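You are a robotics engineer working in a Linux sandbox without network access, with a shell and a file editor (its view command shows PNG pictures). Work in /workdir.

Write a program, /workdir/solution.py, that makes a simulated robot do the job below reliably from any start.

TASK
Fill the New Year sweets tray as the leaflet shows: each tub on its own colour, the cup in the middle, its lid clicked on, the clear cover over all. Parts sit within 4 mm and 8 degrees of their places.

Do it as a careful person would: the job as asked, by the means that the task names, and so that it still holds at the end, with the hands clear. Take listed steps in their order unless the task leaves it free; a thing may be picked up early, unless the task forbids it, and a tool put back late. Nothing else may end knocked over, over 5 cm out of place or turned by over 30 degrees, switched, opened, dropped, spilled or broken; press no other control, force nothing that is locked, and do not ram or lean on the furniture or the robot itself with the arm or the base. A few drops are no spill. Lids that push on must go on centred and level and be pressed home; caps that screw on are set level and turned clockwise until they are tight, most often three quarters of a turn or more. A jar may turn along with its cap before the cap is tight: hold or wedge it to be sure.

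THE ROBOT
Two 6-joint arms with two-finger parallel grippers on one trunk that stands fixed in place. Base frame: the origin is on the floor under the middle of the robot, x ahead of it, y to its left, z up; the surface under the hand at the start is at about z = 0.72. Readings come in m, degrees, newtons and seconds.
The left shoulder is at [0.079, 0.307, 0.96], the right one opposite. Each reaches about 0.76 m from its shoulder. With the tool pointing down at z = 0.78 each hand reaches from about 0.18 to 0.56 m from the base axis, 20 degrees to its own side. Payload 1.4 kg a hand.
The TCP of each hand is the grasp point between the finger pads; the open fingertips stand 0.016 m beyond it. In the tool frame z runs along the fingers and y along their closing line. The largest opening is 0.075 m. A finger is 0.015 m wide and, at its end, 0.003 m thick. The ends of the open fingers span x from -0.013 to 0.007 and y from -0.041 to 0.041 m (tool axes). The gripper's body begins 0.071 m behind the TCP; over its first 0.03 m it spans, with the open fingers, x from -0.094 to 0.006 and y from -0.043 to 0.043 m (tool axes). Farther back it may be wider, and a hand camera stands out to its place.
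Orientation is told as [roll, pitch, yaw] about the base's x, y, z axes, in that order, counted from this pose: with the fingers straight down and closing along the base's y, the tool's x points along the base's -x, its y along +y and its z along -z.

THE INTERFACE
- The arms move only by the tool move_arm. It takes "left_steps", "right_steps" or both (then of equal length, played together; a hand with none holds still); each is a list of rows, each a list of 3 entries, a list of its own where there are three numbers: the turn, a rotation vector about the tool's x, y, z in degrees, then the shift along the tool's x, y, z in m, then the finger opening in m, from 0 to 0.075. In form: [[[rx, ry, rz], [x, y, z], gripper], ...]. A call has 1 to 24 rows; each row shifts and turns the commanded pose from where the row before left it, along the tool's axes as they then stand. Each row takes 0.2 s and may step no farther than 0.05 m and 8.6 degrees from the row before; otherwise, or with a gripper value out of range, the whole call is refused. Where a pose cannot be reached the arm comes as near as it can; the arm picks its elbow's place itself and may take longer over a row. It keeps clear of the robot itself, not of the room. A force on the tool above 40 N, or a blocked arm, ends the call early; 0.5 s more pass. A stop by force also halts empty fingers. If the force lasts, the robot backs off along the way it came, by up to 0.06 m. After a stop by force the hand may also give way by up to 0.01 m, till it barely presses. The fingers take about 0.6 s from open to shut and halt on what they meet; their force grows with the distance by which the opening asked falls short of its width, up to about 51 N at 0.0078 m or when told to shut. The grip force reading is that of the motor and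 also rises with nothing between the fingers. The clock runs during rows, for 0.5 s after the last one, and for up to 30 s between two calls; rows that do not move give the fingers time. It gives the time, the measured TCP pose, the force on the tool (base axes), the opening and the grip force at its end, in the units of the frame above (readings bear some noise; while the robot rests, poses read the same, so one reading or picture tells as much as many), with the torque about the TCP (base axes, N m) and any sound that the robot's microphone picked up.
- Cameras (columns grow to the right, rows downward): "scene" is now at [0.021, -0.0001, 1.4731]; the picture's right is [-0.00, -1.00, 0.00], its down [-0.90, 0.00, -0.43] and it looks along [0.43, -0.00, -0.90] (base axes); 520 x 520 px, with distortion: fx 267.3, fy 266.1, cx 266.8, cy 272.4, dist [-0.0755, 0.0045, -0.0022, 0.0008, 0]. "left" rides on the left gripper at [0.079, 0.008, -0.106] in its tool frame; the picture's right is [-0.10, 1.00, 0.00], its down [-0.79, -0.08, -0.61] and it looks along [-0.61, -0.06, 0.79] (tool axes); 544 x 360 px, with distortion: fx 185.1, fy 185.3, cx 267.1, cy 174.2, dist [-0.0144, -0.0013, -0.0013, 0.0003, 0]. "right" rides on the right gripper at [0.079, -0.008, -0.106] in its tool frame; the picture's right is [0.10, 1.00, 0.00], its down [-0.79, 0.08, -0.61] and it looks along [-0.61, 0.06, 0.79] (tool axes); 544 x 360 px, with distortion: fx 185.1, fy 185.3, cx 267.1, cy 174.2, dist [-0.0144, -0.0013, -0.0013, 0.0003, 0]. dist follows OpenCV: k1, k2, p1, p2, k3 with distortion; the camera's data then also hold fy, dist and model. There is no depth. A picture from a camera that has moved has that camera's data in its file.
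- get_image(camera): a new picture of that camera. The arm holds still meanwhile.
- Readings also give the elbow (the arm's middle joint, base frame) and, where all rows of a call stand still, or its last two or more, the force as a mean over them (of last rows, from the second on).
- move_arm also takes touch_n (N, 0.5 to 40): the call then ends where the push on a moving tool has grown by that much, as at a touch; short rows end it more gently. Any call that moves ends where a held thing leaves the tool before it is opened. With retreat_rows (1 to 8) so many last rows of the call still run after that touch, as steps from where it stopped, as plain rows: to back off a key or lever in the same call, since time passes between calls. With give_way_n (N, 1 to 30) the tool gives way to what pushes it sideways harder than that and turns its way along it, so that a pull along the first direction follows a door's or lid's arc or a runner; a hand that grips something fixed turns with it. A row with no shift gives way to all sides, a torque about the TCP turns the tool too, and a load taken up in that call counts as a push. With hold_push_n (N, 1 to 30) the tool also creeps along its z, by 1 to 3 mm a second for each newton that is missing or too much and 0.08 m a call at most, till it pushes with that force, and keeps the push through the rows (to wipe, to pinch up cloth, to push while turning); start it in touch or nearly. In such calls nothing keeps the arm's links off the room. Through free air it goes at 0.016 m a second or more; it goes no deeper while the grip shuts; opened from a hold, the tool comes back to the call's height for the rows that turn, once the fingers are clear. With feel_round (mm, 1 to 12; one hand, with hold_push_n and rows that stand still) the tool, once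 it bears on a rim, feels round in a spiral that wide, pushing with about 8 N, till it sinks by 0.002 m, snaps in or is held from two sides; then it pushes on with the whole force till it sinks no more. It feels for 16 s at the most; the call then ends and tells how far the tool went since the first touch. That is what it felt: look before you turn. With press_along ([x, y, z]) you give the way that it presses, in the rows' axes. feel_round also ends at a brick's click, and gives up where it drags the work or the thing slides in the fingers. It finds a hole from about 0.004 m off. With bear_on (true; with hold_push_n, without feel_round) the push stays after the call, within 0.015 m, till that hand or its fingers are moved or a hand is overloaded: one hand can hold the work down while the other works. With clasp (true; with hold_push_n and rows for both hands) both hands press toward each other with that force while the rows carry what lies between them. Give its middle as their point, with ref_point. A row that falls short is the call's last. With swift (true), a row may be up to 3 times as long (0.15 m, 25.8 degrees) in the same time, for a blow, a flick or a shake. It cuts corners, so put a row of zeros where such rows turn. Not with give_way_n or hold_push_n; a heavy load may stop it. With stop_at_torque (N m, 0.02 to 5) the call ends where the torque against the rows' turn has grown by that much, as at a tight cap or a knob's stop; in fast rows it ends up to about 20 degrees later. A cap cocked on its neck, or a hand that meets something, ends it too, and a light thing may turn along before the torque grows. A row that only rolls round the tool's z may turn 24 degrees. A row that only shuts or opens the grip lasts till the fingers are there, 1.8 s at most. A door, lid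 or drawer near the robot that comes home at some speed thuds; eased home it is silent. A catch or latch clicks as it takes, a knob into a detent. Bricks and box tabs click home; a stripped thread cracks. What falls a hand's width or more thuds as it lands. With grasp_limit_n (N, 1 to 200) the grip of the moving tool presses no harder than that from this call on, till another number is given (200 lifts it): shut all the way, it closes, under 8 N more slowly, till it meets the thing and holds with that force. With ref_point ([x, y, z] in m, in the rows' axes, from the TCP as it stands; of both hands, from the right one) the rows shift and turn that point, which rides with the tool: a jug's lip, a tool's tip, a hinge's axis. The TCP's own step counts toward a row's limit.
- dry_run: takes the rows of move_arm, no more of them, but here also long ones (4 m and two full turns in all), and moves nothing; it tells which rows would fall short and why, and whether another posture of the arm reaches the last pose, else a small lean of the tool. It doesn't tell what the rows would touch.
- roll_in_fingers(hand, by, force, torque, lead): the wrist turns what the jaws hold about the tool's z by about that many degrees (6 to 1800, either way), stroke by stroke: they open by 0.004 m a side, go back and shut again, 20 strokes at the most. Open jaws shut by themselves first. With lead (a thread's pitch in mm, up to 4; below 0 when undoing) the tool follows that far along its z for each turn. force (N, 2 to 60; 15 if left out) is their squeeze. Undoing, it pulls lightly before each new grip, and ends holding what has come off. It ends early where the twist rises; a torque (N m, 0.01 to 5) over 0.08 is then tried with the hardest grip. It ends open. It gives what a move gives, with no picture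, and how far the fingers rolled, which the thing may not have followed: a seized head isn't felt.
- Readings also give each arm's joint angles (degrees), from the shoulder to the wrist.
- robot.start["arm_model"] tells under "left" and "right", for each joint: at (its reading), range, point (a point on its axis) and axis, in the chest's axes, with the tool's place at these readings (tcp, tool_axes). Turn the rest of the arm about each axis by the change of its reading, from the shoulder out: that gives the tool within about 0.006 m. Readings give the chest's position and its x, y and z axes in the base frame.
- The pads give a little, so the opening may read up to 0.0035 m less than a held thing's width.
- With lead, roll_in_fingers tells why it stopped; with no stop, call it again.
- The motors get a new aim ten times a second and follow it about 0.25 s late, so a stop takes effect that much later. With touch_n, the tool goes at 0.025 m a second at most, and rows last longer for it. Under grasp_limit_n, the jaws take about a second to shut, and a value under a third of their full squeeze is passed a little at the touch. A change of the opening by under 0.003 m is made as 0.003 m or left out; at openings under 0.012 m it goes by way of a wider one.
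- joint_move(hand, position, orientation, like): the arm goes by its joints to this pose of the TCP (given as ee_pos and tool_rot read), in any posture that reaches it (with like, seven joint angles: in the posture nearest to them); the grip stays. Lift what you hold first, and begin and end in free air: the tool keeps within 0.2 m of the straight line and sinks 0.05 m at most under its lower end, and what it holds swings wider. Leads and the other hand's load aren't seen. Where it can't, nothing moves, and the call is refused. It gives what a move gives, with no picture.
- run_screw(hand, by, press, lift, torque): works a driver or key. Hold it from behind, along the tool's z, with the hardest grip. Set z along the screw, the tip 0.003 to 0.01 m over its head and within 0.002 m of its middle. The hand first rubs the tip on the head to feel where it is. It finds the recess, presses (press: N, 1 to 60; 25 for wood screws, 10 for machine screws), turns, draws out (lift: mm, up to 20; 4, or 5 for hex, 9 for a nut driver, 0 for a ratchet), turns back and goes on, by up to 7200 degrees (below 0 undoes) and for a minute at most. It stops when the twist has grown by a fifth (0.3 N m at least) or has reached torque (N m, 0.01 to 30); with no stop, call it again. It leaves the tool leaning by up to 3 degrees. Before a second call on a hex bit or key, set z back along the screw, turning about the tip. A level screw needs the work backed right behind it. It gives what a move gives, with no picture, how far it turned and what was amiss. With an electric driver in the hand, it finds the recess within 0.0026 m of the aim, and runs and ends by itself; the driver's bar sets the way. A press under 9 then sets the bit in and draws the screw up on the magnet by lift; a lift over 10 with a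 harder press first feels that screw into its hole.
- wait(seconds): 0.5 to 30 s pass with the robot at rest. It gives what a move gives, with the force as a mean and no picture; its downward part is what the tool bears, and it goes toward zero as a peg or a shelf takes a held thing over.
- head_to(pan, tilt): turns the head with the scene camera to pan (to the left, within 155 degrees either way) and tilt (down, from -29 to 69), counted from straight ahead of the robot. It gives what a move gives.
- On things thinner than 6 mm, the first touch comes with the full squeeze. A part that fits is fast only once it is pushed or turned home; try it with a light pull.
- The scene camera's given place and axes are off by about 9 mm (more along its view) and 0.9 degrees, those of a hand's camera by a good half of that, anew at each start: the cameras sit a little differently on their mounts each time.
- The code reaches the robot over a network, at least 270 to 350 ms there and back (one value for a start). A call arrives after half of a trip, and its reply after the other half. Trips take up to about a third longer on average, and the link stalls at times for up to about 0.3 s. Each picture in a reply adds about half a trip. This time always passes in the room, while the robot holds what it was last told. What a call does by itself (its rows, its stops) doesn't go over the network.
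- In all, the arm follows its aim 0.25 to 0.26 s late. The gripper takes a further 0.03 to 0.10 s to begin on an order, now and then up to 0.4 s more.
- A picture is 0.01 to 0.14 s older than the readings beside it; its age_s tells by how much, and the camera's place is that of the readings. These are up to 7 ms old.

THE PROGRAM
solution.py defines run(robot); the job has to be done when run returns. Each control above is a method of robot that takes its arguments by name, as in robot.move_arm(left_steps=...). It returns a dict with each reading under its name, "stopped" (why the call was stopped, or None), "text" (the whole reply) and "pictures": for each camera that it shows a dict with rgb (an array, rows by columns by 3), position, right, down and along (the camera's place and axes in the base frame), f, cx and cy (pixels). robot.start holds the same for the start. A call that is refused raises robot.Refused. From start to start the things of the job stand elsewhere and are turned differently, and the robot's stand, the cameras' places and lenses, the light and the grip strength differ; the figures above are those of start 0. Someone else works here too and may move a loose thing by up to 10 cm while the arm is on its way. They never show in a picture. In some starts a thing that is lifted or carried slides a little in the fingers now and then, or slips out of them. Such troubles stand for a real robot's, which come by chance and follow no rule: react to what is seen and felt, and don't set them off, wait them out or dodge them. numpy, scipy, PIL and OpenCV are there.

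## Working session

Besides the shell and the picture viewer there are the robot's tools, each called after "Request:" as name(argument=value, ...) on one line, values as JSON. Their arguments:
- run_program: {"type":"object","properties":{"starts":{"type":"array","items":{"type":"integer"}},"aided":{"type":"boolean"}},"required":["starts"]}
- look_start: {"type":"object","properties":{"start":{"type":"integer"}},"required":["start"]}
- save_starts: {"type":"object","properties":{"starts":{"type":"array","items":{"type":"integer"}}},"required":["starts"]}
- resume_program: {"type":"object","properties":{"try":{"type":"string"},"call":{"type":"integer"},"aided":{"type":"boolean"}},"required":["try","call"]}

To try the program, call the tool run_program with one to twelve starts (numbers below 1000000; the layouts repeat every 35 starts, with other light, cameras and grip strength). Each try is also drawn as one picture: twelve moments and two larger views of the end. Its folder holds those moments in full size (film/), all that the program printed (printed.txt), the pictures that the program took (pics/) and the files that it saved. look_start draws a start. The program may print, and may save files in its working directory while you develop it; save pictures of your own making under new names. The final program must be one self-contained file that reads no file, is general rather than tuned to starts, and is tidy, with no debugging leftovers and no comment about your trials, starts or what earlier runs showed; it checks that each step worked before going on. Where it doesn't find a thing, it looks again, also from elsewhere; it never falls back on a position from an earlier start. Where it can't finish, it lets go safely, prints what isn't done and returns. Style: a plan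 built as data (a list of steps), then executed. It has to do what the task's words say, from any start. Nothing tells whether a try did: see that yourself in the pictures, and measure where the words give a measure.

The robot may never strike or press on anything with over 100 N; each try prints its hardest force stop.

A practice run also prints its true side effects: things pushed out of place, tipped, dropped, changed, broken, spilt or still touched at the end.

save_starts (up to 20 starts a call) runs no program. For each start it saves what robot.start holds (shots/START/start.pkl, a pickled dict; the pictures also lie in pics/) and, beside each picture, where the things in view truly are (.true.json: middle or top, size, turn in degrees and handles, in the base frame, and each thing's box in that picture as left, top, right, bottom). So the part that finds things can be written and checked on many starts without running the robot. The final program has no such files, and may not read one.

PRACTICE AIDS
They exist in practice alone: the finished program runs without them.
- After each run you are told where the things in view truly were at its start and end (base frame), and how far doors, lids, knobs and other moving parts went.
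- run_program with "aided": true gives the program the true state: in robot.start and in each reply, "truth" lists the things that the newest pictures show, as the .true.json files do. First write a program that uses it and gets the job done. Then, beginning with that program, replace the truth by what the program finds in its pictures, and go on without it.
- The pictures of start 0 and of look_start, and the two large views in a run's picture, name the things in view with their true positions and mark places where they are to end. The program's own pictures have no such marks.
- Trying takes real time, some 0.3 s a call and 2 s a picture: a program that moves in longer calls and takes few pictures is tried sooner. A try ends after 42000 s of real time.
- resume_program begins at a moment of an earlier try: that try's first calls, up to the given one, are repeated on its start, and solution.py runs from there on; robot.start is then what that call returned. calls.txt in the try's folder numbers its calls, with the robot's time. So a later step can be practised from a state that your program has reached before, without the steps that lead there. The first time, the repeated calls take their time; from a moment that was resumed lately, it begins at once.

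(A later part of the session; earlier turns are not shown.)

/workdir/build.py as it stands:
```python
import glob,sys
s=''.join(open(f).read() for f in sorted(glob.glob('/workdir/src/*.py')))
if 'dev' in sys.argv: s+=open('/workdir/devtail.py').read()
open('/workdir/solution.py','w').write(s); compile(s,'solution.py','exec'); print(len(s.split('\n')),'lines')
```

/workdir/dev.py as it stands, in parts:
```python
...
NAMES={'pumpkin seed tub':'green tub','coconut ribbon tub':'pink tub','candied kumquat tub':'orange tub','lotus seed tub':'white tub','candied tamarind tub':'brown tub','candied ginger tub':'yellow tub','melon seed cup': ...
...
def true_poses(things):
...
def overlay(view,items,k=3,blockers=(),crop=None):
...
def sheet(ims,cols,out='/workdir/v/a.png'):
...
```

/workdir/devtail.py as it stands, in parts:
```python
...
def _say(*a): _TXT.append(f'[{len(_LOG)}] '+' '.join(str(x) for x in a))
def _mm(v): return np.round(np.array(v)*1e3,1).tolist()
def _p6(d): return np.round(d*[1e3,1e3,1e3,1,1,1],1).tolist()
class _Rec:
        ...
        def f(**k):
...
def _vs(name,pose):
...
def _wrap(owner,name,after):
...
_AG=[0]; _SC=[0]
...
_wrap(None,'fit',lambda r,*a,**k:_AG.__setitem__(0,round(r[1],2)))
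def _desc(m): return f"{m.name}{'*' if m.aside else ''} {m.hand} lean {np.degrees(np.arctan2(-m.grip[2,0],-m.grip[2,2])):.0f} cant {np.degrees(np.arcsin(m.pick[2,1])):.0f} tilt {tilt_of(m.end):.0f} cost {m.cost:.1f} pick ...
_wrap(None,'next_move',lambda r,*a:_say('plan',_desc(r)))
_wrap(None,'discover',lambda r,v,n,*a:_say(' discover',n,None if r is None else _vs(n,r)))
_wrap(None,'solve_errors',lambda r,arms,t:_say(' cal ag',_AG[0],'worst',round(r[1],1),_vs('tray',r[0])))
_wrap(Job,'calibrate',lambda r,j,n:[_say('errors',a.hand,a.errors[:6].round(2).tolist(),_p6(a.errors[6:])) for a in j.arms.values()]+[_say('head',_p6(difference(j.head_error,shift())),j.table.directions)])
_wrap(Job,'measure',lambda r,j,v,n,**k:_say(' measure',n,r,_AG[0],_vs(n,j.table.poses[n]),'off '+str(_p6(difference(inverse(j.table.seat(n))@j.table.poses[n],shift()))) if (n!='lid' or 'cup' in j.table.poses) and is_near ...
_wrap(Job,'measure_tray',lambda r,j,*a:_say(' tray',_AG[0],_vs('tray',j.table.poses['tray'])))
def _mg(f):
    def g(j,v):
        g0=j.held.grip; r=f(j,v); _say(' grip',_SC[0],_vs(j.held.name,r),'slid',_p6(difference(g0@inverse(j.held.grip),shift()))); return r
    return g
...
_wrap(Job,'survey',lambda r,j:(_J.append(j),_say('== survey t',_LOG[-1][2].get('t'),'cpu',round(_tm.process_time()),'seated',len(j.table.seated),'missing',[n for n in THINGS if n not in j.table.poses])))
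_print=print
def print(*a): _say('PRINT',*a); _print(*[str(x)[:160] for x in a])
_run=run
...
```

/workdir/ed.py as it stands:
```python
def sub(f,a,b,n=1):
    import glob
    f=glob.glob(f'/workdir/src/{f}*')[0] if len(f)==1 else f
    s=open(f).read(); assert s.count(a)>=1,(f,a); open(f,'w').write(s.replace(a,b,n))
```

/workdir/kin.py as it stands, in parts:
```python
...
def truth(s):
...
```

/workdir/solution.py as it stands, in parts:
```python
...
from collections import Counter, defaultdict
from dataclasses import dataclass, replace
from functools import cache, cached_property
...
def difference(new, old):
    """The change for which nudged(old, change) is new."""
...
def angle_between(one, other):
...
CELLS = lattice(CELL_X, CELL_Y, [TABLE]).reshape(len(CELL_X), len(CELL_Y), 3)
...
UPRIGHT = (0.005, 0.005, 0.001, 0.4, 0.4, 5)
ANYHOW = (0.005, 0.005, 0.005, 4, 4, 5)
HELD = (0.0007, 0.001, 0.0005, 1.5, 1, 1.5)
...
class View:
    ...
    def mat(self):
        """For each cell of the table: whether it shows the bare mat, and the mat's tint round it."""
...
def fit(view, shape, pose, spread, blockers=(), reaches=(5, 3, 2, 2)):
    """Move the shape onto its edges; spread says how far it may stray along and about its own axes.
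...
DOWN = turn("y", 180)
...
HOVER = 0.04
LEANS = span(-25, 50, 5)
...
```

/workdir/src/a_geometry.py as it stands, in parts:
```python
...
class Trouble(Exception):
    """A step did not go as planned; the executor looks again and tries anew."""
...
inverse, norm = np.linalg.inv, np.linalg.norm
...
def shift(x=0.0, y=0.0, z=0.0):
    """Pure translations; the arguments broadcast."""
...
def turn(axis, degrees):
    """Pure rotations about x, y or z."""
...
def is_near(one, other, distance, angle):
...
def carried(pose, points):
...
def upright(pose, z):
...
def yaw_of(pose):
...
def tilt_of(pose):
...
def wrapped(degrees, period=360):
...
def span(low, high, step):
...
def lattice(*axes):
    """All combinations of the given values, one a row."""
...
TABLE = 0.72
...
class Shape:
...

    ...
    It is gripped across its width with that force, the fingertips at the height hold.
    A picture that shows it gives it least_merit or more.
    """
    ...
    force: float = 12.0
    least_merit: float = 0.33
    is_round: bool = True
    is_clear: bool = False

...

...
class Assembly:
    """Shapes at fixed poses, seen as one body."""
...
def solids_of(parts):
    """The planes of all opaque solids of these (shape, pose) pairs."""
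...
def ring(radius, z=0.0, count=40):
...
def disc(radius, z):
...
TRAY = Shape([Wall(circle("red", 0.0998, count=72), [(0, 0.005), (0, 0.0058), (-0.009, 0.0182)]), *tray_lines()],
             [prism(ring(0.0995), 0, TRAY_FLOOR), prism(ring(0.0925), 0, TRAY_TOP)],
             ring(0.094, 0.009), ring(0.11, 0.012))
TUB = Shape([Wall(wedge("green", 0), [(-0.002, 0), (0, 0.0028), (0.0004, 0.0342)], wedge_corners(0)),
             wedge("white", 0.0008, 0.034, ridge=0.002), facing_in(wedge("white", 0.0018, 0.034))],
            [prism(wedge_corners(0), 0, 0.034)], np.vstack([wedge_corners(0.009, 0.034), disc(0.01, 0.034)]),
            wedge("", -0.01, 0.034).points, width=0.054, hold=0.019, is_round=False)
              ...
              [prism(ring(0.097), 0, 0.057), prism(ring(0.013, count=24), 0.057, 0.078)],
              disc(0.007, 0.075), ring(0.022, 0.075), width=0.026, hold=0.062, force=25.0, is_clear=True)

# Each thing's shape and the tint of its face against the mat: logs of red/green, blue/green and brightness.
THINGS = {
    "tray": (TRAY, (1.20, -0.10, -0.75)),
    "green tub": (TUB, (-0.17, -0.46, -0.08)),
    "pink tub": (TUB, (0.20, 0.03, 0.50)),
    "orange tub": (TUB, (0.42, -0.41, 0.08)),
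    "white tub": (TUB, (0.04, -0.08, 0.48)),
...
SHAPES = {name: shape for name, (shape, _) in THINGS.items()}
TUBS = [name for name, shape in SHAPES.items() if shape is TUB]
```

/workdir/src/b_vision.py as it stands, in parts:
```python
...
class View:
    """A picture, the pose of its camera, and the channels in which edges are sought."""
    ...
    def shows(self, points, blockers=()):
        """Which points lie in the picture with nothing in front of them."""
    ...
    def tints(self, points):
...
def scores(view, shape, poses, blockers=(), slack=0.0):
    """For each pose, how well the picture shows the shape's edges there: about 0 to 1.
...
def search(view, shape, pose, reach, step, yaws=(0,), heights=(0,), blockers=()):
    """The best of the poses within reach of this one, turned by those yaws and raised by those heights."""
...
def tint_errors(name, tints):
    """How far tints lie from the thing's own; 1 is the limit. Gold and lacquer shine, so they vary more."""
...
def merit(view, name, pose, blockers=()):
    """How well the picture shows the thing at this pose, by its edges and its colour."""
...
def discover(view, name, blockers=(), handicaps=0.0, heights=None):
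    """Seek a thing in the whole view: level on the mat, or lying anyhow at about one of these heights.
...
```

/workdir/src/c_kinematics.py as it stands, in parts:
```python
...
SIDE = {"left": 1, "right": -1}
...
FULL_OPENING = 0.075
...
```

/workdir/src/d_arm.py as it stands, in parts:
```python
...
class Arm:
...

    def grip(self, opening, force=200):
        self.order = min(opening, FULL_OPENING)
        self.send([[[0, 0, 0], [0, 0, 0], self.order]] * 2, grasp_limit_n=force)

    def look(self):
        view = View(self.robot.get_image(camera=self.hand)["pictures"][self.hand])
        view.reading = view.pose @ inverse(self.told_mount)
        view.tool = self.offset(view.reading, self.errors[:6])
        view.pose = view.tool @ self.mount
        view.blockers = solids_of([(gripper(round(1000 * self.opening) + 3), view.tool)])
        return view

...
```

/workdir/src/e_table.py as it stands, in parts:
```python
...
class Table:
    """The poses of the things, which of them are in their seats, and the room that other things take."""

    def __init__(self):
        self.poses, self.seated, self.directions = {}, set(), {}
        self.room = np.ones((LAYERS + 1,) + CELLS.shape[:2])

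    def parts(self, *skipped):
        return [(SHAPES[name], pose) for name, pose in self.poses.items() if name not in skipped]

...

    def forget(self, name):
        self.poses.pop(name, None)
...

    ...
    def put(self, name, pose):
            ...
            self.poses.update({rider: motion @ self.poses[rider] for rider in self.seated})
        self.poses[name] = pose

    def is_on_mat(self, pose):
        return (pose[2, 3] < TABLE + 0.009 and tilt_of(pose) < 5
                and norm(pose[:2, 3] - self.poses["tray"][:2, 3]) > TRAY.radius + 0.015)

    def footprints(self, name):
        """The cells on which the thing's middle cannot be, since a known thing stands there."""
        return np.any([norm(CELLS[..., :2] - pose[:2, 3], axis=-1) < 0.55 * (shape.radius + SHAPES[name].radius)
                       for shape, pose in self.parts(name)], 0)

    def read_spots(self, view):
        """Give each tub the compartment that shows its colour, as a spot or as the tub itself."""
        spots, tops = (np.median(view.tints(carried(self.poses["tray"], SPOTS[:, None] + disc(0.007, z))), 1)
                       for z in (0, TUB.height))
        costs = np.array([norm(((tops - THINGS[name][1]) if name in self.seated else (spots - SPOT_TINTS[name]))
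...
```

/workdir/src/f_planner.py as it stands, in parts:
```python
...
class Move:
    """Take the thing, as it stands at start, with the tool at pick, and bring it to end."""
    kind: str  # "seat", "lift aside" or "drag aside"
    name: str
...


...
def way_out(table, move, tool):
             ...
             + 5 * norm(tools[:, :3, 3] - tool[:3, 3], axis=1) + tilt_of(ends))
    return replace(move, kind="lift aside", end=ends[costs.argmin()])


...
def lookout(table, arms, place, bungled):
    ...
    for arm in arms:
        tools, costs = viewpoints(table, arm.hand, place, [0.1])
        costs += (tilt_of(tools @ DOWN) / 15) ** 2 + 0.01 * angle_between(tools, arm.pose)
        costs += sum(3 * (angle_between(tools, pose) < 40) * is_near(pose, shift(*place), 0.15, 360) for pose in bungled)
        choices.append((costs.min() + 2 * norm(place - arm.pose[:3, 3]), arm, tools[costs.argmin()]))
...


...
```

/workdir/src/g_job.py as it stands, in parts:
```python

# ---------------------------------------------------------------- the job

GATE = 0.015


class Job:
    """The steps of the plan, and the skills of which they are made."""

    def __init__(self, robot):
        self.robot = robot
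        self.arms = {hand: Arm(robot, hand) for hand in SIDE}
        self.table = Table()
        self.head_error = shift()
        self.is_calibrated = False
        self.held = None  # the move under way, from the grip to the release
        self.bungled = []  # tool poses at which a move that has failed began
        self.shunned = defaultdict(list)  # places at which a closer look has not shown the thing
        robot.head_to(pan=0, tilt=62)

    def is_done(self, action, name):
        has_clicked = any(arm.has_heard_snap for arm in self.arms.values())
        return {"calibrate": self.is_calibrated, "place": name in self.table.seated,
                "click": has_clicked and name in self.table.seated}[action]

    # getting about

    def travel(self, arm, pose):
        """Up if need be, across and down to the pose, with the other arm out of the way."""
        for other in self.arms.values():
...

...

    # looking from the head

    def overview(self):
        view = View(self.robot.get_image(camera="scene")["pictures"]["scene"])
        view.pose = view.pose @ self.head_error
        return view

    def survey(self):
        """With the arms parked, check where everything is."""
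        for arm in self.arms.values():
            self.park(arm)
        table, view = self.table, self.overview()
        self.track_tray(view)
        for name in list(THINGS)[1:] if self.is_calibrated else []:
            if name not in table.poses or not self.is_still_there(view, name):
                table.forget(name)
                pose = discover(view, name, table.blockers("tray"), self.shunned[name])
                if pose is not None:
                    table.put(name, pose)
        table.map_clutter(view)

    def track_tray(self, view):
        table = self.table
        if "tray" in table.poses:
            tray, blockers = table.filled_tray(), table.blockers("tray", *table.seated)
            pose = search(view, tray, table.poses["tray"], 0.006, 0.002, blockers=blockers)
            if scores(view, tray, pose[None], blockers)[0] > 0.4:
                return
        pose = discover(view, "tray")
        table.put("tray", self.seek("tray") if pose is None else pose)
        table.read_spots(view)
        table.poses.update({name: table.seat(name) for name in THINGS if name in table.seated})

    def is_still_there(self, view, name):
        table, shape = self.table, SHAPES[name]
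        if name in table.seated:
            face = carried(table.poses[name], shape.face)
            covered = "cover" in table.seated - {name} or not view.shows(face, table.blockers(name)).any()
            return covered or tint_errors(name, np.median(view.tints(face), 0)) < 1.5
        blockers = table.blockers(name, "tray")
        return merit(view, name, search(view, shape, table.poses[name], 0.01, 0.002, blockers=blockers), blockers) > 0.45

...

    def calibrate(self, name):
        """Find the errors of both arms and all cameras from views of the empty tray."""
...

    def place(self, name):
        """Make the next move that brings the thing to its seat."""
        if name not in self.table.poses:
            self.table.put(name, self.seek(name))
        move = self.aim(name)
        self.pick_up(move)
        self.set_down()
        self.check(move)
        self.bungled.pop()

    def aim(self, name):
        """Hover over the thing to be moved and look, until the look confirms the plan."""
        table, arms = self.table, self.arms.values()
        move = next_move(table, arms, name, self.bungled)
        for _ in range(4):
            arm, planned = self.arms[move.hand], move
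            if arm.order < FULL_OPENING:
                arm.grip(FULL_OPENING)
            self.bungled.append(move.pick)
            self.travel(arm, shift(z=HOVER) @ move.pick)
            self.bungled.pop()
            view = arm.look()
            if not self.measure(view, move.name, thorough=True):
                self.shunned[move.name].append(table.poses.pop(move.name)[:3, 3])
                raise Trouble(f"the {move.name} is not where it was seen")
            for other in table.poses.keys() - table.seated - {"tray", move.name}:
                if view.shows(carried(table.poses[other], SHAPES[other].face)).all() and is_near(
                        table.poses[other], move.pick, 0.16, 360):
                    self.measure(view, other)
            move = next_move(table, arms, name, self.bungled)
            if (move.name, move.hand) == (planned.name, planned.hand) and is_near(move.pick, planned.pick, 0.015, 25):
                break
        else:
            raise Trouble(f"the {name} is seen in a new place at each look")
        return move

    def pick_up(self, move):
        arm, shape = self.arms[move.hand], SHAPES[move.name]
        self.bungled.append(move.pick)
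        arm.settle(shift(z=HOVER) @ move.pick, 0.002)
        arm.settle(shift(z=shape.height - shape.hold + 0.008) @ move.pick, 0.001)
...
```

```bash
cd /workdir && python - <<'E'
from ed import sub
sub('f','[0, -7, 7, -13, 13, -19, 19]','[0, -7, 7, -13, 13, -18, 18, -23, 23]')
sub('f','''    costs += onward_costs(options, [option.stand_costs(ways[:, -1]) for option in options], 2 * DETOUR)
''','''    regrip = DETOUR + 3 + min((option.seat_costs[:, 0] + option.comfort).min() for option in options)
    costs += onward_costs(options, [option.stand_costs(ways[:, -1]) for option in options], regrip)
''')
sub('f','span(-0.12, 0, 0.02), span(-0.08','span(-0.12, -0.02, 0.02), span(-0.08')
E
OMP_NUM_THREADS=1 timeout 550 python t12.py 16 34 22 33 13 8| sed 's/ [a-z][a-z]:[lr]-\?[0-9]*([0-7])//g'; cat > t42.py <<'E'
from dev import *
from kin import truth
tr=truth(16); P=true_poses(tr.values() if isinstance(tr,dict) else tr)
for n,p in P.items(): print(n,p[:2,3].round(3),yaw_of(p).round())
for n in ('brown tub','yellow tub'):
  for c in (13,19,23,27):
    T=P[n]@tipped(np.array([-c,c]),.019)[:,None]@grips(TUB)[0]
    j,s=joint_angles('right',T); s=np.where((abs(j[...,5])<112)&(abs(j[...,3])<85),s,1); k=np.unravel_index(s.argmin(),s.shape); print(n,c,s.min().round(4),LEANS[k[1]%len(LEANS)],j[k].round())
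E
python t42.py
```

```text
16 gr*:r-15c7(17) pi*:r10(25) pi:r50t4(18) wh*:r5(8) FAIL brown tub FAIL yellow tub li:l25(15) 6s
34 gr:r-5t4(5) pi:r0t12(12) FAIL orange tub br:r0(15) ye:r10(15) li:l25(8) 4s
22 gr*:r5(12) or*:l10(9) wh:r10t4(5) br~:r15c18(25)[-8,-2,20] ye*:r-5c7(22) li:l25(8) 4s
33 pi:l5t8(6) wh:r30t8(8) br~:r15c-18(22)[-12,6,0] ye~:r30c13(22)[-12,8,20] 3s
13 gr*:r5(22) gr:l40t12(13) pi:r25t8(10) br*:r10(8) ye~:r25c18(24)[-10,2,-20] 3s
8 gr*:r0(22) gr:l40t12(16) or*:r5(8) wh:r5c7t4(7) ye*:r5c7(13) co*:l20(9) li:l40(12) 6s
tray [0.564 0.118] 1.0
orange tub [ 0.417 -0.155] 4.0
pink tub [ 0.499 -0.079] 177.0
green tub [ 0.586 -0.103] 0.0
yellow tub [ 0.667 -0.155] -177.0
brown tub [ 0.661 -0.046] 6.0
white tub [0.388 0.023] 56.0
cup [0.401 0.252] 69.0
cover [0.56 0.37] -90.0
lid [0.645 0.248] 180.0
brown tub 13 0.5471 50.0 [ 14.  90.  14.  55. -48. -78.]
brown tub 19 0.5241 45.0 [ 16.  90.  14.  49. -41. -78.]
brown tub 23 0.5091 45.0 [ 16.  81.  33.  35. -41. -78.]
brown tub 27 0.4943 40.0 [ 17.  74.  47.  24. -34. -78.]
yellow tub 13 0.5352 35.0 [  8.  87.  14.  63. -34. -84.]
yellow tub 19 0.5093 30.0 [  9.  78.  33.  47. -28. -83.]
yellow tub 23 0.4925 30.0 [ 10.  71.  49.  34. -27. -83.]
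yellow tub 27 0.4762 30.0 [ 10.  67.  59.  24. -27. -83.]
```

```bash
cd /workdir && python - <<'E'
from ed import sub
sub('f','[0, -7, 7, -13, 13, -18, 18, -23, 23]','[0, -7, 7, -13, 13, -18, 18, -24, 24]')
sub('f','''        self.grips = (shift(z=-0.00015 * np.abs(cants)) @ tipped(cants, shape.hold))[:, None] @ level_grips
        self.carry_costs = np.where(np.abs(cants) > 7, np.inf, (cants / 5) ** 2)[:, None]
''','''        is_steep = np.abs(cants) > 7
        self.grips = (shift(z=-0.0015 * is_steep) @ tipped(cants, shape.hold))[:, None] @ level_grips
        self.carry_costs = np.where(is_steep, np.inf, (cants / 5) ** 2)[:, None]
''')
sub('f','span(-0.12, -0.02, 0.02), span(-0.08','span(-0.12, 0.06, 0.02), span(-0.08')
sub('f','draw a tub nearer over the mat.','draw a tub over the mat to where it can be taken up.')
E
OMP_NUM_THREADS=1 timeout 550 python t12.py | sed 's/ [a-z][a-z]:[lr]-\?[0-9]*\(t[0-9]*\)\?([0-9])//g' | grep '~\|FAIL'
```

```text
3 br~:r0c-13(19)[-6,0,20] 3s
5 gr:r5t12(10) or*:r10(9) br~:r30c13(22)[-6,-2,0] ye~:r5c13(18)[-6,2,0] li:l35(12) 5s
9 gr:r15t12(10) or*:r5(8) br~:r0c13(22)[-6,-4,0] ye~:r25c13(20)[-6,0,-20] li:l25(19) 5s
10 gr*:r-5(12) br~:r20c13(15)[-4,0,20] ye*:r-25c7(25) 4s
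13 gr:r20c7t12(17) pi:r25t8(10) br*:r10(8) ye~:r25c18(24)[-10,2,-20] 3s
15 wh:r5t4(12) br~:r15c-13(23)[-8,6,0] ye*:l10(9) 3s
16 gr*:r-15c7(17) pi:l45c-7t12(24) wh*:r5(8) br~:r35c-24(34)[-12,2,20] ye~:r0c24(38)[-12,-2,0] ye*:r5(9) li:l25(15) 5s
19 gr*:r10(12) pi~:l-15c-13(19)[4,-4,0] br~:r20c-13(23)[-8,-4,20] ye:r35t4(19) 7s
20 gr:l35c7(10) pi:r35t4(10) or*:r10(9) br~:r25c-13(20)[-8,-6,20] ye*:r-25(19) 4s
22 gr*:r5(12) or*:l10(9) br~:r15c18(25)[-8,-2,20] ye*:r-5c7(22) 4s
23 ye~:r15c13(22)[-8,2,0] li:l25(20) 2s
27 gr:l35c7(11) pi*:r10(13) or*:r5(9) br~:r30c18(22)[-8,-2,0] li:l25(10) 3s
28 gr*:r0c7(15) pi*:r10(12) ye~:r25c13(25)[-8,2,0] 3s
33 br~:r15c-18(22)[-12,6,0] ye~:r30c13(22)[-12,8,20] 3s
34 pi:r0t12(12) or~:r-15c-13(16)[6,6,0] br:r0(15) ye:r10(15) 5s
```

```bash
cd /workdir && cp src/g_job.py /tmp/g_old.py && python - <<'E'
from ed import sub
s=open('src/g_job.py').read()
cal=s[s.index('    def calibrate(self'):s.index('    def place(self')]
about=s[s.index('    # getting about'):s.index('    # looking from the head')]
new='''

# ---------------------------------------------------------------- the job

GATE = 0.015  # the height over its seat at which a thing is lined up for the last time
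LOOKOUTS = lattice([0.3, 0.5], [-0.08, 0.08, -0.28, 0.28], [TABLE])


class Job:
    """The steps of the plan, and the skills of which they are made."""

    def __init__(self, robot):
        self.robot = robot
        self.arms = {hand: Arm(robot, hand) for hand in SIDE}
        self.table = Table()
        self.head_error = shift()
        self.is_calibrated = False
        self.held = None  # the move under way, from the grip to the release
        self.bungled = []  # tool poses of looks and picks that have led nowhere
        self.doubts = defaultdict(float)  # for each thing and cell, how often a closer look has not shown it there
        robot.head_to(pan=0, tilt=62)

    def is_done(self, action, name):
        has_clicked = any(arm.has_heard_snap for arm in self.arms.values())
        return {"calibrate": self.is_calibrated, "place": name in self.table.seated,
                "click": has_clicked and name in self.table.seated}[action]

'''+about+'''    # looking from the head

    def overview(self):
        view = View(self.robot.get_image(camera="scene")["pictures"]["scene"])
        view.pose = view.pose @ self.head_error
        return view

    def survey(self):
        """With the arms parked, check where everything is."""
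        for arm in self.arms.values():
            self.park(arm)
        table, view = self.table, self.overview()
        self.track_tray(view)
        missed = [name for name in list(THINGS)[1:] if self.is_calibrated and not self.is_still_there(view, name)]
        for name in set(missed) - table.seated:
            table.forget(name)
        for name in sorted(missed, key=lambda name: name in table.seated):
            handicaps = table.footprints(name) + 0.15 * (self.doubts[name] + (name in table.seated))
            pose = discover(view, name, table.blockers(name, "tray"), handicaps)
            if pose is not None:
                table.forget(name)
                table.put(name, pose)
        table.map_clutter(view)

    def track_tray(self, view):
        table = self.table
        if "tray" in table.poses:
            tray, blockers = table.filled_tray(), table.blockers("tray", *table.seated)
            pose = search(view, tray, table.poses["tray"], 0.012, 0.002, blockers=blockers)
            if scores(view, tray, pose[None], blockers)[0] > 0.35:
                return
        pose, places = discover(view, "tray"), list(LOOKOUTS)
        while pose is None and places:
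            pose = discover(self.look_at(places.pop()), "tray")
        if pose is None:
            raise Trouble("the tray is nowhere to be seen")
        table.put("tray", pose)
        table.read_spots(view)
        table.poses.update({name: table.seat(name) for name in THINGS if name in table.seated})

    def is_still_there(self, view, name):
        table, shape = self.table, SHAPES[name]
        if name not in table.poses:
            return False
        if name in table.seated:
            face = carried(table.poses[name], shape.face)
            covered = "cover" in table.seated - {name} or not view.shows(face, table.blockers(name)).any()
            return covered or tint_errors(name, np.median(view.tints(face), 0)) < 1.5
        blockers = table.blockers(name, "tray")
        pose = search(view, shape, table.poses[name], 0.01, 0.002, blockers=blockers)
        return merit(view, name, pose, blockers) > shape.least_merit

    # looking from a hand

    def look_at(self, place):
        arm, tool = lookout(self.table, self.arms.values(), place, self.bungled)
        self.bungled.append(tool)
        self.travel(arm, tool)
        return arm.look()

    def seek(self, name):
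        """Look with the hands for a thing that does not stand plainly on the mat, first where it was last."""
        known = [self.table.last[each][:3, 3] for each in (name, "tray") if each in self.table.last]
        if not any(self.inspect(self.look_at(place), name) for place in [*known, *LOOKOUTS]):
            self.doubts.pop(name, None)
            raise Trouble(f"the {name} is nowhere to be seen")

    def inspect(self, view, name):
        """Find a thing in this view, where it was last or else anywhere. Returns whether it has been found."""
        table = self.table
        at_tray = name in table.last and table.is_at_tray(table.last[name]) and view.shows(
            carried(table.poses["tray"], TRAY.face)).mean() > 0.3
        if at_tray:
            self.measure_tray(view)
        if not (name in table.last and self.measure(view, name)):
            table.forget(name)
            pose = discover(view, name, table.blockers_of(name), heights=(0, 0.02, 0.04))
            if pose is None:
                return False
            table.put(name, pose)
        elif at_tray:
            table.note_if_seated(name)
        return True

    def measure(self, view, name):
        """Refine the pose of a thing that is about where it was last. Returns whether the view shows it there."""
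        table, shape, guess = self.table, SHAPES[name], self.table.last[name]
        on_mat, blockers = table.is_on_mat(guess), table.blockers_of(name)
        pose = search(view, shape, upright(guess, TABLE) if on_mat else guess, 0.012, 0.002,
                      [0] if shape.is_round else (-8, 0, 8), [0] if on_mat else (0, 0.004, 0.008, 0.012), blockers)
        pose, agreement = fit(view, shape, pose, UPRIGHT if on_mat else ANYHOW, blockers)
        if agreement > shape.least_agreement:
            table.put(name, pose)
        return agreement > shape.least_agreement

    def measure_tray(self, view, blockers=()):
        table = self.table
        tray, blockers = table.filled_tray(), [*blockers, *table.blockers("tray", *table.seated)]
        for reach, step, yaws in ((0.012, 0.002, (-3, 0, 3)), (0.036, 0.003, span(-9, 9, 3))):
            pose = search(view, tray, upright(table.poses["tray"], TABLE), reach, step, yaws, blockers=blockers)
            pose, agreement = fit(view, tray, pose, (0.005, 0.005, 0.002, 0.5, 0.5, 3), blockers)
            if agreement > 0.45:
                return table.put("tray", pose)
        raise Trouble("the tray is not where it was")

    def measure_grip(self, view):
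        """See how the thing sits between the pads: it may have slid or swung, but that is less likely."""
        move, shape = self.held, SHAPES[self.held.name]
        squeeze = min(self.arms[move.hand].opening / shape.width, 1) if shape is TUB else 1
        squeezed = Assembly([(shape, np.diag([squeeze, 1, 1, 1]))])
        y, z, swing = lattice(span(-0.012, 0.012, 0.001), span(-0.009, 0.005, 0.001), span(-8, 8, 4)).T
        poses = view.tool @ inverse(move.grip) @ shift(0, y, z + shape.hold) @ turn("x", swing) @ shift(z=-shape.hold)
        oddness = np.minimum(norm([y / 0.0025, z / 0.001, swing / 2], axis=0), 4)
        pose = poses[np.argmax(scores(view, squeezed, poses, slack=0.3) - 0.05 * oddness)]
        pose, agreement = fit(view, squeezed, pose, HELD, reaches=(2, 2))
        if agreement < 0.35:
            raise Trouble(f"the {move.name} does not sit well in the fingers")
        move.grip = inverse(pose) @ view.tool
        return pose

    # handling

    def aim(self, name):
        """Hover over the thing to be moved and look, until the look confirms the plan. Returns the move, if any."""
        table, arms = self.table, self.arms.values()
        move = next_move(table, arms, name, self.bungled)
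        for _ in range(4):
            arm, planned = self.arms[move.hand], move
            self.bungled.append(move.pick)
            self.travel(arm, shift(z=HOVER) @ move.pick)
            view = arm.look()
            if not self.inspect(view, move.name):
                self.doubts[move.name] += norm(CELLS - move.start[:3, 3], axis=-1) < 0.03
                raise Trouble(f"the {move.name} is not where it was seen")
            self.bungled.pop()
            if name in table.seated:
                return None
            for other in sorted(table.poses.keys() - table.seated - {"tray", move.name}):
                pose = table.poses[other]
                if is_near(pose, move.pick, 0.16, 360) and view.shows(carried(pose, SHAPES[other].face)).all():
                    self.measure(view, other)
            move = next_move(table, arms, name, self.bungled)
            if (move.name, move.hand) == (planned.name, planned.hand) and is_near(move.pick, planned.pick, 0.015, 25):
                return move
        raise Trouble(f"the {name} is seen in a new place at each look")

    def pick_up(self, move):
        arm, shape = self.arms[move.hand], SHAPES[move.name]
        arm.settle(shift(z=HOVER) @ move.pick, 0.002)
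        arm.settle(shift(z=shape.height - shape.hold + 0.012) @ move.pick, 0.001)
        if arm.sink(move.pick) > 0.004:
            raise Trouble(f"the fingers do not get down beside the {move.name}")
        arm.settle(move.pick, 0.001, passes=2)
        arm.grip(0, shape.force)
        if not arm.holds(shape):
            raise Trouble(f"the grip has missed the {move.name}")
        self.table.forget(move.name)
        self.table.rejected.discard(move.name)
        grip = move.grip @ inverse(move.pick) @ arm.pose
        self.held = replace(move, grip=shift(move.grip[0, 3] - grip[0, 3]) @ grip)  # the pads have centred it

    def bring_aside(self):
        move, arm = self.held, self.arms[self.held.hand]
        if move.kind == "drag aside":
            arm.follow([move.end @ move.grip], stride=0.012)
        else:
            arm.rise(0.025)
            self.travel(arm, shift(z=0.03) @ move.end @ move.grip)
        self.put_down()

    def put_down(self):
        """Lower the held thing until it stands, and let it go."""
        arm, grip = self.arms[self.held.hand], self.held.grip
        pose = upright(arm.pose @ inverse(grip), TABLE)
        arm.sink(shift(z=-0.002) @ pose @ grip, push=0.008)
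        self.release(pose, FULL_OPENING)

    def bring_to_seat(self):
        """Carry the held thing over its seat, line it up by eye, lower it and let it go."""
        table, move = self.table, self.held
        arm, shape = self.arms[move.hand], SHAPES[move.name]
        highest = max(table.poses[name][2, 3] + SHAPES[name].height for name in ["tray", *table.seated])
        height = max(0.03, highest + 0.012 - table.seat(move.name)[2, 3])
        arm.rise(0.025)
        self.travel(arm, shift(z=height) @ table.seat(move.name) @ move.end @ move.grip)
        view = arm.look()
        self.measure_tray(view, solids_of([(shape, self.measure_grip(view))]))
        target = table.seat(move.name) @ move.end @ move.grip
        if tool_costs(table, arm.hand, target[None], shape.width)[0] == np.inf:
            raise Trouble(f"the {move.name} cannot be seated as it sits in the fingers")
        arm.settle(shift(z=height) @ target, 0.001)
        arm.settle(shift(z=GATE + 0.005) @ target, 0.001, passes=2)
        arm.settle(shift(z=GATE) @ target, 0.0005, passes=8)
        if arm.sink(target) > GATE:
            raise Trouble(f"the {move.name} does not go down into its place")
        self.release(table.seat(move.name), loose_opening(shape))

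    def release(self, pose, opening):
        move, self.held = self.held, None
        arm = self.arms[move.hand]
        self.table.put(move.name, pose)
        arm.grip(opening)
        arm.rise(HOVER)
        arm.grip(FULL_OPENING)

    def let_go(self):
        """After trouble: put down what is still held, open the hands and lift them clear."""
        if self.held:
            move, arm = self.held, self.arms[self.held.hand]
            arm.wait()
            if not arm.holds(SHAPES[move.name]):
                self.table.last[move.name], self.held = upright(arm.pose @ inverse(move.grip), TABLE), None
            elif move.kind in ("drag aside", "way out"):
                self.put_down()
            else:
                self.held = way_out(self.table, move, arm.pose)
                self.bring_aside()
        for arm in self.arms.values():
            if arm.opening > 0.01:
                arm.grip(arm.opening + 0.01)
            if arm.pose[2, 3] < TABLE + 0.1:
                arm.rise(HOVER)
            arm.grip(FULL_OPENING)

    # the steps

'''+cal+'''    def place(self, name):
        """Make the next move that brings the thing to its seat, and look whether it is there."""
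        table = self.table
        if name not in table.poses or not table.is_on_mat(table.poses[name]):
            self.seek(name)
        move = None if name in table.seated else self.aim(name)
        if move is None:
            return
        self.bungled.append(move.pick)
        self.pick_up(move)
        if move.kind == "seat":
            self.bring_to_seat()
        else:
            self.bring_aside()
        if not self.inspect(self.arms[move.hand].look(), move.name):
            raise Trouble(f"the {move.name} is not where it was set down")
        if move.kind == "seat" and name not in table.seated:
            raise Trouble(f"the {name} does not sit right")
        self.bungled.pop()

    def click(self, name):
        """Press the lid home with the shut fingertips."""
        arm, tool = press_pose(self.table, list(self.arms.values()))
        arm.grip(0)
        self.travel(arm, shift(z=0.02) @ tool)
        arm.settle(shift(z=0.006) @ tool, 0.001)
        self.table.seated.remove(name)
        self.table.rejected.add(name)
        for _ in range(12):
            if not arm.has_heard_snap:
                arm.follow([shift(z=arm.pose[2, 3] - tool[2, 3] - 0.006) @ tool])
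        arm.settle(shift(z=HOVER) @ tool, passes=6)
        arm.grip(FULL_OPENING)
        if not arm.has_heard_snap:
            raise Trouble("the lid has not clicked on")
        self.table.seated.add(name)


PLAN = [("calibrate", "tray"),
        *[("place", tub) for tub in TUBS],
        ("place", "cup"),
        ("place", "lid"),
        ("click", "lid"),
        ("place", "cover")]
PATIENCE = 12


def run(robot):
    job, attempts, step = Job(robot), Counter(), PLAN[0]
    while step and attempts[step] < PATIENCE + 2:
        try:
            job.let_go()
            job.survey()
            step = next((step for step in PLAN if not job.is_done(*step)), None)
            if step and attempts[step] >= PATIENCE:
                break
            if step:
                getattr(job, step[0])(step[1])
        except (Trouble, robot.Refused) as trouble:
            print(f"{' '.join(step)}: {trouble}")
        attempts[step] += 1
    for step in PLAN:
        if not job.is_done(*step):
            print("not done:", *step)
'''
open('src/g_job.py','w').write(new)
sub('e','''    """The poses of the things, which of them are in their seats, and the room that other things take."""

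    def __init__(self):
        self.poses, self.seated, self.directions = {}, set(), {}
''','''    """The poses of the things, which of them are in their seats, and the room that other things take."""

    def __init__(self):
        self.poses, self.last = {}, {}  # where the things are, and where they were last
        self.seated, self.rejected = set(), set()  # those in their seats, and those that have to be set anew
        self.directions = {}
''')
sub('e','''    def forget(self''','''    def blockers_of(self, name):
        """All that may hide the thing; what a lid or cover is to fit round does not."""
        return self.blockers(name, {"lid": "cup", "cover": "tray"}.get(name))

    def forget(self''')
sub('e','''        self.poses[name] = pose

''','''        self.poses[name] = pose
        self.last.update(self.poses)

    def note_if_seated(self, name):
        """Count a thing as seated if it has been seen close enough to its seat; it then stands level there."""
        if name in self.rejected or (name == "lid" and "cup" not in self.seated):
            return
        off = inverse(self.seat(name)) @ self.poses[name]
        height, tilt = {"lid": (0.008, 8), "cover": (0.0035, 2.5)}.get(name, (0.0035, 5))
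        if norm(off[:2, 3]) < 0.004 and off[2, 3] < height and tilt_of(off) < tilt and (
                name not in TUBS or abs(yaw_of(off)) < 7):
            self.put(name, self.seat(name) @ upright(off, 0))
            self.seated.add(name)

''')
sub('e','''    def is_on_mat(self, pose):
        return (pose[2, 3] < TABLE + 0.009 and tilt_of(pose) < 5
                and norm(pose[:2, 3] - self.poses["tray"][:2, 3]) > TRAY.radius + 0.015)
''','''    def is_at_tray(self, pose):
        return norm(pose[:2, 3] - self.poses["tray"][:2, 3]) < TRAY.radius + 0.015

    def is_on_mat(self, pose):
        return pose[2, 3] < TABLE + 0.009 and tilt_of(pose) < 5 and not self.is_at_tray(pose)
''')
sub('f','''return replace(move, kind="lift aside", end''','''return replace(move, kind="way out", end''')
sub('f','''"seat", "lift aside" or "drag aside"''','''"seat", "lift aside", "drag aside" or "way out"''')
sub('a','''    least_merit: float = 0.33
''','''    least_merit: float = 0.33
    least_agreement: float = 0.55
''')
sub('a','A picture that shows it gives it least_merit or more.','A picture that shows it reaches the least merit and the least agreement.')
sub('a','''disc(0.007, 0.075), ring(0.022, 0.075), width=0.026, hold=0.062, force=25.0, is_clear=True)''','''disc(0.007, 0.075), ring(0.022, 0.075),
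              width=0.026, hold=0.062, force=25.0, least_agreement=0.42, is_clear=True)''')
sub('d','''    def grip(self, opening, force=200):
        self.order = min(opening, FULL_OPENING)
        self.send([[[0, 0, 0], [0, 0, 0], self.order]] * 2, grasp_limit_n=force)
''','''    def grip(self, opening, force=200):
        if min(opening, FULL_OPENING) != self.order:
            self.order = min(opening, FULL_OPENING)
            self.send([[[0, 0, 0], [0, 0, 0], self.order]] * 2, grasp_limit_n=force)

    def holds(self, shape):
        return 0.85 * shape.width < self.opening < shape.width + 0.01

    def wait(self):
        self.reply = self.robot.wait(seconds=1.5)
''')
E
```

```text
(no output)
```

```bash
cd /workdir && python - <<'E'
from ed import sub
sub('g','''        self.table.seated.remove(name)
        self.table.rejected.add(name)
        for _ in range(12):
            if not arm.has_heard_snap:
                arm.follow([shift(z=arm.pose[2, 3] - tool[2, 3] - 0.006) @ tool])
        arm.settle(shift(z=HOVER) @ tool, passes=6)
        arm.grip(FULL_OPENING)
        if not arm.has_heard_snap:
            raise Trouble("the lid has not clicked on")
        self.table.seated.add(name)
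''','''        with suppress(Trouble):  # a stop by force only ends the press
            for _ in range(12):
                if not arm.has_heard_snap:
                    arm.follow([shift(z=arm.pose[2, 3] - tool[2, 3] - 0.006) @ tool])
        arm.settle(shift(z=HOVER) @ tool, passes=6)
        arm.grip(FULL_OPENING)
        if not arm.has_heard_snap:
            self.table.seated.remove(name)
            self.table.rejected.add(name)
            raise Trouble("the lid has not clicked on")
''')
sub('a','from dataclasses import','from contextlib import suppress\nfrom dataclasses import')
sub('g','''        if tool_costs(table, arm.hand, target[None], shape.width)[0] == np.inf:
            raise Trouble(f"the {move.name} cannot be seated as it sits in the fingers")
''','')
sub('g','LOOKOUTS = lattice([0.3, 0.5], [-0.08, 0.08, -0.28, 0.28], [TABLE])','LOOKOUTS = lattice([0.3, 0.48], [-0.1, 0.1, -0.3, 0.3])')
sub('g','''    def look_at(self, place):
        arm, tool = lookout(self.table, self.arms.values(), place, self.bungled)
''','''    def look_for(self, name, place):
        top = np.array([*place, TABLE + max(SHAPES[name].height, 0.04)])
        arm, tool = lookout(self.table, self.arms.values(), top, self.bungled)
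''')
sub('g','self.look_at(places.pop())','self.look_for("tray", places.pop())')
sub('g','self.look_at(place)','self.look_for(name, place)')
sub('g','self.table.last[each][:3, 3] for each','self.table.last[each][:2, 3] for each')
sub('f','''viewpoints(table, arm.hand, place, [0.1])
        costs += (tilt_of(tools @ DOWN) / 15) ** 2 + 0.01 * angle_between(tools, arm.pose)
''','''viewpoints(table, arm.hand, place, [0.08, 0.12])
        costs += (tilt_of(tools @ DOWN) / 15) ** 2 + 0.01 * angle_between(tools, arm.pose) + 20 * tools[:, 2, 3]
''')
s=open('devtail.py').read()
s=s.replace("{'*' if m.aside else ''}"," {m.kind}")
s=s.replace("_wrap(None,'discover',lambda r,v,n,*a:","_wrap(None,'discover',lambda r,v,n,*a,**k:")
s=s.replace("_wrap(Job,'measure',lambda r,j,v,n,**k:_say(' measure',n,r,_AG[0],_vs(n,j.table.poses[n]),'off '+str(_p6(difference(inverse(j.table.seat(n))@j.table.poses[n],shift()))) if (n!='lid' or 'cup' in j.table.poses) and is_near(j.table.seat(n),j.table.poses[n],0.03,360) else ''))",
"_wrap(Job,'measure',lambda r,j,v,n,**k:_say(' measure',n,r,_AG[0],_vs(n,j.table.last[n]),'off '+str(_p6(difference(inverse(j.table.seat(n))@j.table.last[n],shift()))) if (n!='lid' or 'cup' in j.table.poses) and is_near(j.table.seat(n),j.table.last[n],0.03,360) else ''))")
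s=s.replace("_say(' grip',_SC[0],","_say(' grip',_AG[0],")
s=s.replace("_print=print\n","""_wrap(Job,'look_for',lambda r,j,n,p:_say(' look_for',n,_mm(p)))
_DROP=DROPRATE; _RN=[]
def _fo(f):
    def g(a,poses,stride=0.03):
        j=_J[-1] if _J else None
        if not _RN: _RN.append(np.random.default_rng(int(1e4*abs(a.robot.start['left_ee_pos'][0]*7+a.robot.start['right_ee_pos'][1]))+SEED))
        if j and j.held and j.held.kind=='seat' and len(poses)>4 and _RN[0].random()<_DROP:
            k=int(len(poses)*_RN[0].uniform(0.45,1.0)); f(a,poses[:k],stride); a.order=0.075; f(a,poses[k-1:k+2],stride); a.follow([shift(z=.02)@a.pose]); a.order=0
            a.send([[[0,0,0],[0,0,0],0]]); _say('INJECTED DROP',j.held.name); raise Trouble('injected drop')
        return f(a,poses,stride)
    return g
Arm.follow=_fo(Arm.follow)
_print=print
""")
open('devtail.py','w').write(s)
open('build.py','w').write('''import glob,sys
s=''.join(open(f).read() for f in sorted(glob.glob('/workdir/src/*.py')))
if 'dev' in sys.argv: s+=open('/workdir/devtail.py').read().replace('DROPRATE',(sys.argv[2:] or ['0'])[0]).replace('SEED',(sys.argv[3:] or ['0'])[0])
open('/workdir/solution.py','w').write(s); compile(s,'solution.py','exec'); print(len(s.split('\\n')),'lines')
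''')
E
python build.py dev; python -m pyflakes solution.py 2>&1 | head
```

```text
1635 lines
python3.13: No module named pyflakes
```

```bash
cd /workdir && cat > t43.py <<'E'
from dev import *
from multiprocessing import Pool
import time,sys
def vw(e):
    v=View(e['pic']); v.pose=e['pose']; v.tool=e['tool']; v.blockers=e['blockers']; return v
_m=merit; L=[]
def merit(v,n,p,b=()):
    r=_m(v,n,p,b); L.append((r,p)); return r
discover.__globals__['merit']=merit
def one(a):
    run,e=a; n=e['arg']; T=Table(); T.poses=dict(e['poses']); T.seated=e['seated']-{n}; T.forget(n); t=true_poses(e['truth']).get(n)
    if t is None: return None
    v=vw(e); t0=time.time(); L.clear()
    try: P=discover(v,n,T.blockers_of(n),heights=(0,.02,.04))
    except Trouble as x: return n,run,e['i'],'nomat',0,0,0
    ok=P is not None and norm(P[:3,3]-t[:3,3])<.016 and (n not in TUBS or abs(wrapped(yaw_of(P)-yaw_of(t)))<9) and tilt_of(P)<7
    own=max([r for r,p in L if norm(p[:2,3]-t[:2,3])<.016]+[0]); oth=max([r for r,p in L if norm(p[:2,3]-t[:2,3])>.03]+[0])
    return n,run,e['i'],'ok' if ok else 'none' if P is None else f'bad {np.round(difference(P,t)*[1e3,1e3,1e3,1,1,1]).tolist()}',round(float(own),2),round(float(oth),2),round(time.time()-t0)
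if __name__=='__main__':
    A=[]
    for r in (3,6,7,8,23):
        S=pickle.load(open(f'runs/014_start{r}/states.pkl','rb')); seen=set()
        for e in S:
            if e['kind']=='measure' and e['i'] not in seen and e['truth']: seen.add(e['i']); A.append((r,e))
    rng=np.random.default_rng(0); B=[]
    for n in list(THINGS)[1:]:
        c=[a for a in A if a[1]['arg']==n]; B+=[c[k] for k in rng.permutation(len(c))[:6]]
    R=[r for r in Pool(2).map(one,B,1) if r]
    for n in list(THINGS)[1:]: print(n,[(r[1],r[2],r[3],r[4],r[5],r[6]) if r[3]!='ok' else (r[4],r[5],r[6]) for r in R if r[0]==n])
E
OMP_NUM_THREADS=1 timeout 570 python t43.py
```

```text
green tub [(6, 68, 'bad [-14.0, -9.0, -0.0, 1.0, 0.0, -2.0]', 0.0, 0.0, 4), (0.8, 0.0, 4), (0.93, 0.0, 4), (0.64, 0.0, 13), (0.76, 0.0, 5), (0.94, 0.0, 5)]
pink tub [(0.92, 0.0, 5), (6, 283, 'none', 0.0, 0.0, 4), (23, 194, 'bad [27.0, 10.0, -16.0, -2.0, -23.0, -0.0]', 0.0, 0.0, 5), (0.83, 0.0, 5), (0.4, 0.0, 13), (0.52, 0.0, 9)]
orange tub [(0.9, 0.0, 5), (0.71, 0.0, 5), (6, 292, 'bad [-17.0, -13.0, -2.0, 1.0, 0.0, -2.0]', 0.0, 0.0, 4), (6, 367, 'bad [2.0, -24.0, -17.0, -15.0, -4.0, -2.0]', 0.0, 0.0, 5), (0.93, 0.0, 4), (0.91, 0.0, 5)]
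white tub [(0.87, 0.0, 4), (0.88, 0.0, 5), (0.47, 0.33, 41), (0.66, 0.0, 9), (0.63, 0.35, 41), (0.78, 0.35, 17)]
brown tub [(0.9, 0.0, 4), (0.81, 0.0, 5), (0.97, 0.0, 4), (0.93, 0.0, 5), (0.72, 0.0, 4), (7, 337, 'bad [-4.0, 25.0, -21.0, 13.0, 15.0, -6.0]', 0.0, 0.0, 4)]
yellow tub [(0.92, 0.0, 5), (6, 822, 'bad [14.0, 4.0, -17.0, 17.0, -6.0, -2.0]', 0.94, 0.0, 4), (23, 495, 'bad [26.0, 13.0, -16.0, 10.0, -6.0, -4.0]', 0.0, 0.0, 4), (3, 356, 'bad [32.0, 7.0, -23.0, 13.0, -18.0, -4.0]', 0.0, 0.88, 4), (0.44, 0.0, 43), (3, 395, 'bad [22.0, 7.0, -19.0, 18.0, -9.0, -5.0]', 0.0, 0.0, 9)]
cup [(0.72, 0.0, 1), (0.86, 0.0, 1), (0.94, 0.0, 1), (0.91, 0.0, 1), (0.9, 0.0, 1), (0.89, 0.0, 1)]
lid [(8, 589, 'nomat', 0, 0, 0), (8, 487, 'none', 0.02, 0.14, 4), (0.71, 0.68, 4), (8, 558, 'nomat', 0, 0, 0), (7, 661, 'bad [236.0, -187.0, -36.0, -31.0, -6.0, 102.0]', 0.74, 0.78, 4), (0.71, 0.44, 4)]
cover [(0.72, 0.0, 1), (7, 713, 'bad [29.0, -264.0, -26.0, 18.0, 5.0, 92.0]', 0.0, 0.53, 8), (0.68, 0.0, 1), (7, 819, 'bad [-53.0, -246.0, 63.0, 34.0, 13.0, 77.0]', 0.0, 0.53, 8), (7, 757, 'bad [-51.0, -247.0, 61.0, 35.0, 8.0, 96.0]', 0.0, 0.51, 8), (7, 766, 'bad [35.0, -259.0, -24.0, 21.0, -7.0, 84.0]', 0.0, 0.57, 8)]
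```

```bash
cd /workdir && cat > t44.py <<'E'
from t43 import *
ims=[]
for a in sys.argv[1:]:
    r,i=map(int,a.split(':')); e=[e for e in pickle.load(open(f'runs/014_start{r}/states.pkl','rb')) if e['kind']=='measure' and e['i']==i][0]
    n=e['arg']; T=Table(); T.poses=dict(e['poses']); T.seated=e['seated']-{n}; T.forget(n); v=vw(e); L.clear()
    try: P=discover(v,n,T.blockers_of(n),heights=(0,.02,.04))
    except Trouble: P=None
    print(a,n,[(t['centre'],t.get('tilt')) for t in e['truth'] if NAMES.get(t['name'])==n],[round(float(x[0]),2) for x in L])
    ims.append(overlay(v,[(SHAPES[n],P)] if P is not None else [],1,T.blockers_of(n)))
sheet(ims,3)
E
python t44.py 23:194 6:367 7:337 3:356 6:283 8:589 8:487 7:661 7:766
```

```text
23:194 pink tub [([0.562, -0.099, 0.744], 0)] [0.85]
6:367 orange tub [([0.483, -0.077, 0.744], 0)] [0.91]
7:337 brown tub [([0.408, 0.06, 0.744], 0)] [0.9]
3:356 yellow tub [([0.478, 0.155, 0.751], 11)] [0.88]
6:283 pink tub [([0.536, -0.05, 0.744], 0)] [-0.37]
8:589 lid [([0.645, 0.048, 0.725], 0)] []
8:487 lid [([0.645, 0.048, 0.725], 0)] [0.02, -0.15, -0.32, -0.56, -0.02, -0.15, 0.14, -0.44, 0.01, -0.2]
7:661 lid [([0.496, 0.014, 0.774], 0)] [0.72, 0.76, 0.37, 0.78, 0.75, 0.74, 0.34, 0.76, 0.74, 0.76]
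7:766 cover [([0.461, 0.278, 0.759], 0)] [0.43, 0.49, 0.51, 0.54, 0.45, 0.41, 0.34, 0.42, 0.57, 0.11]
```

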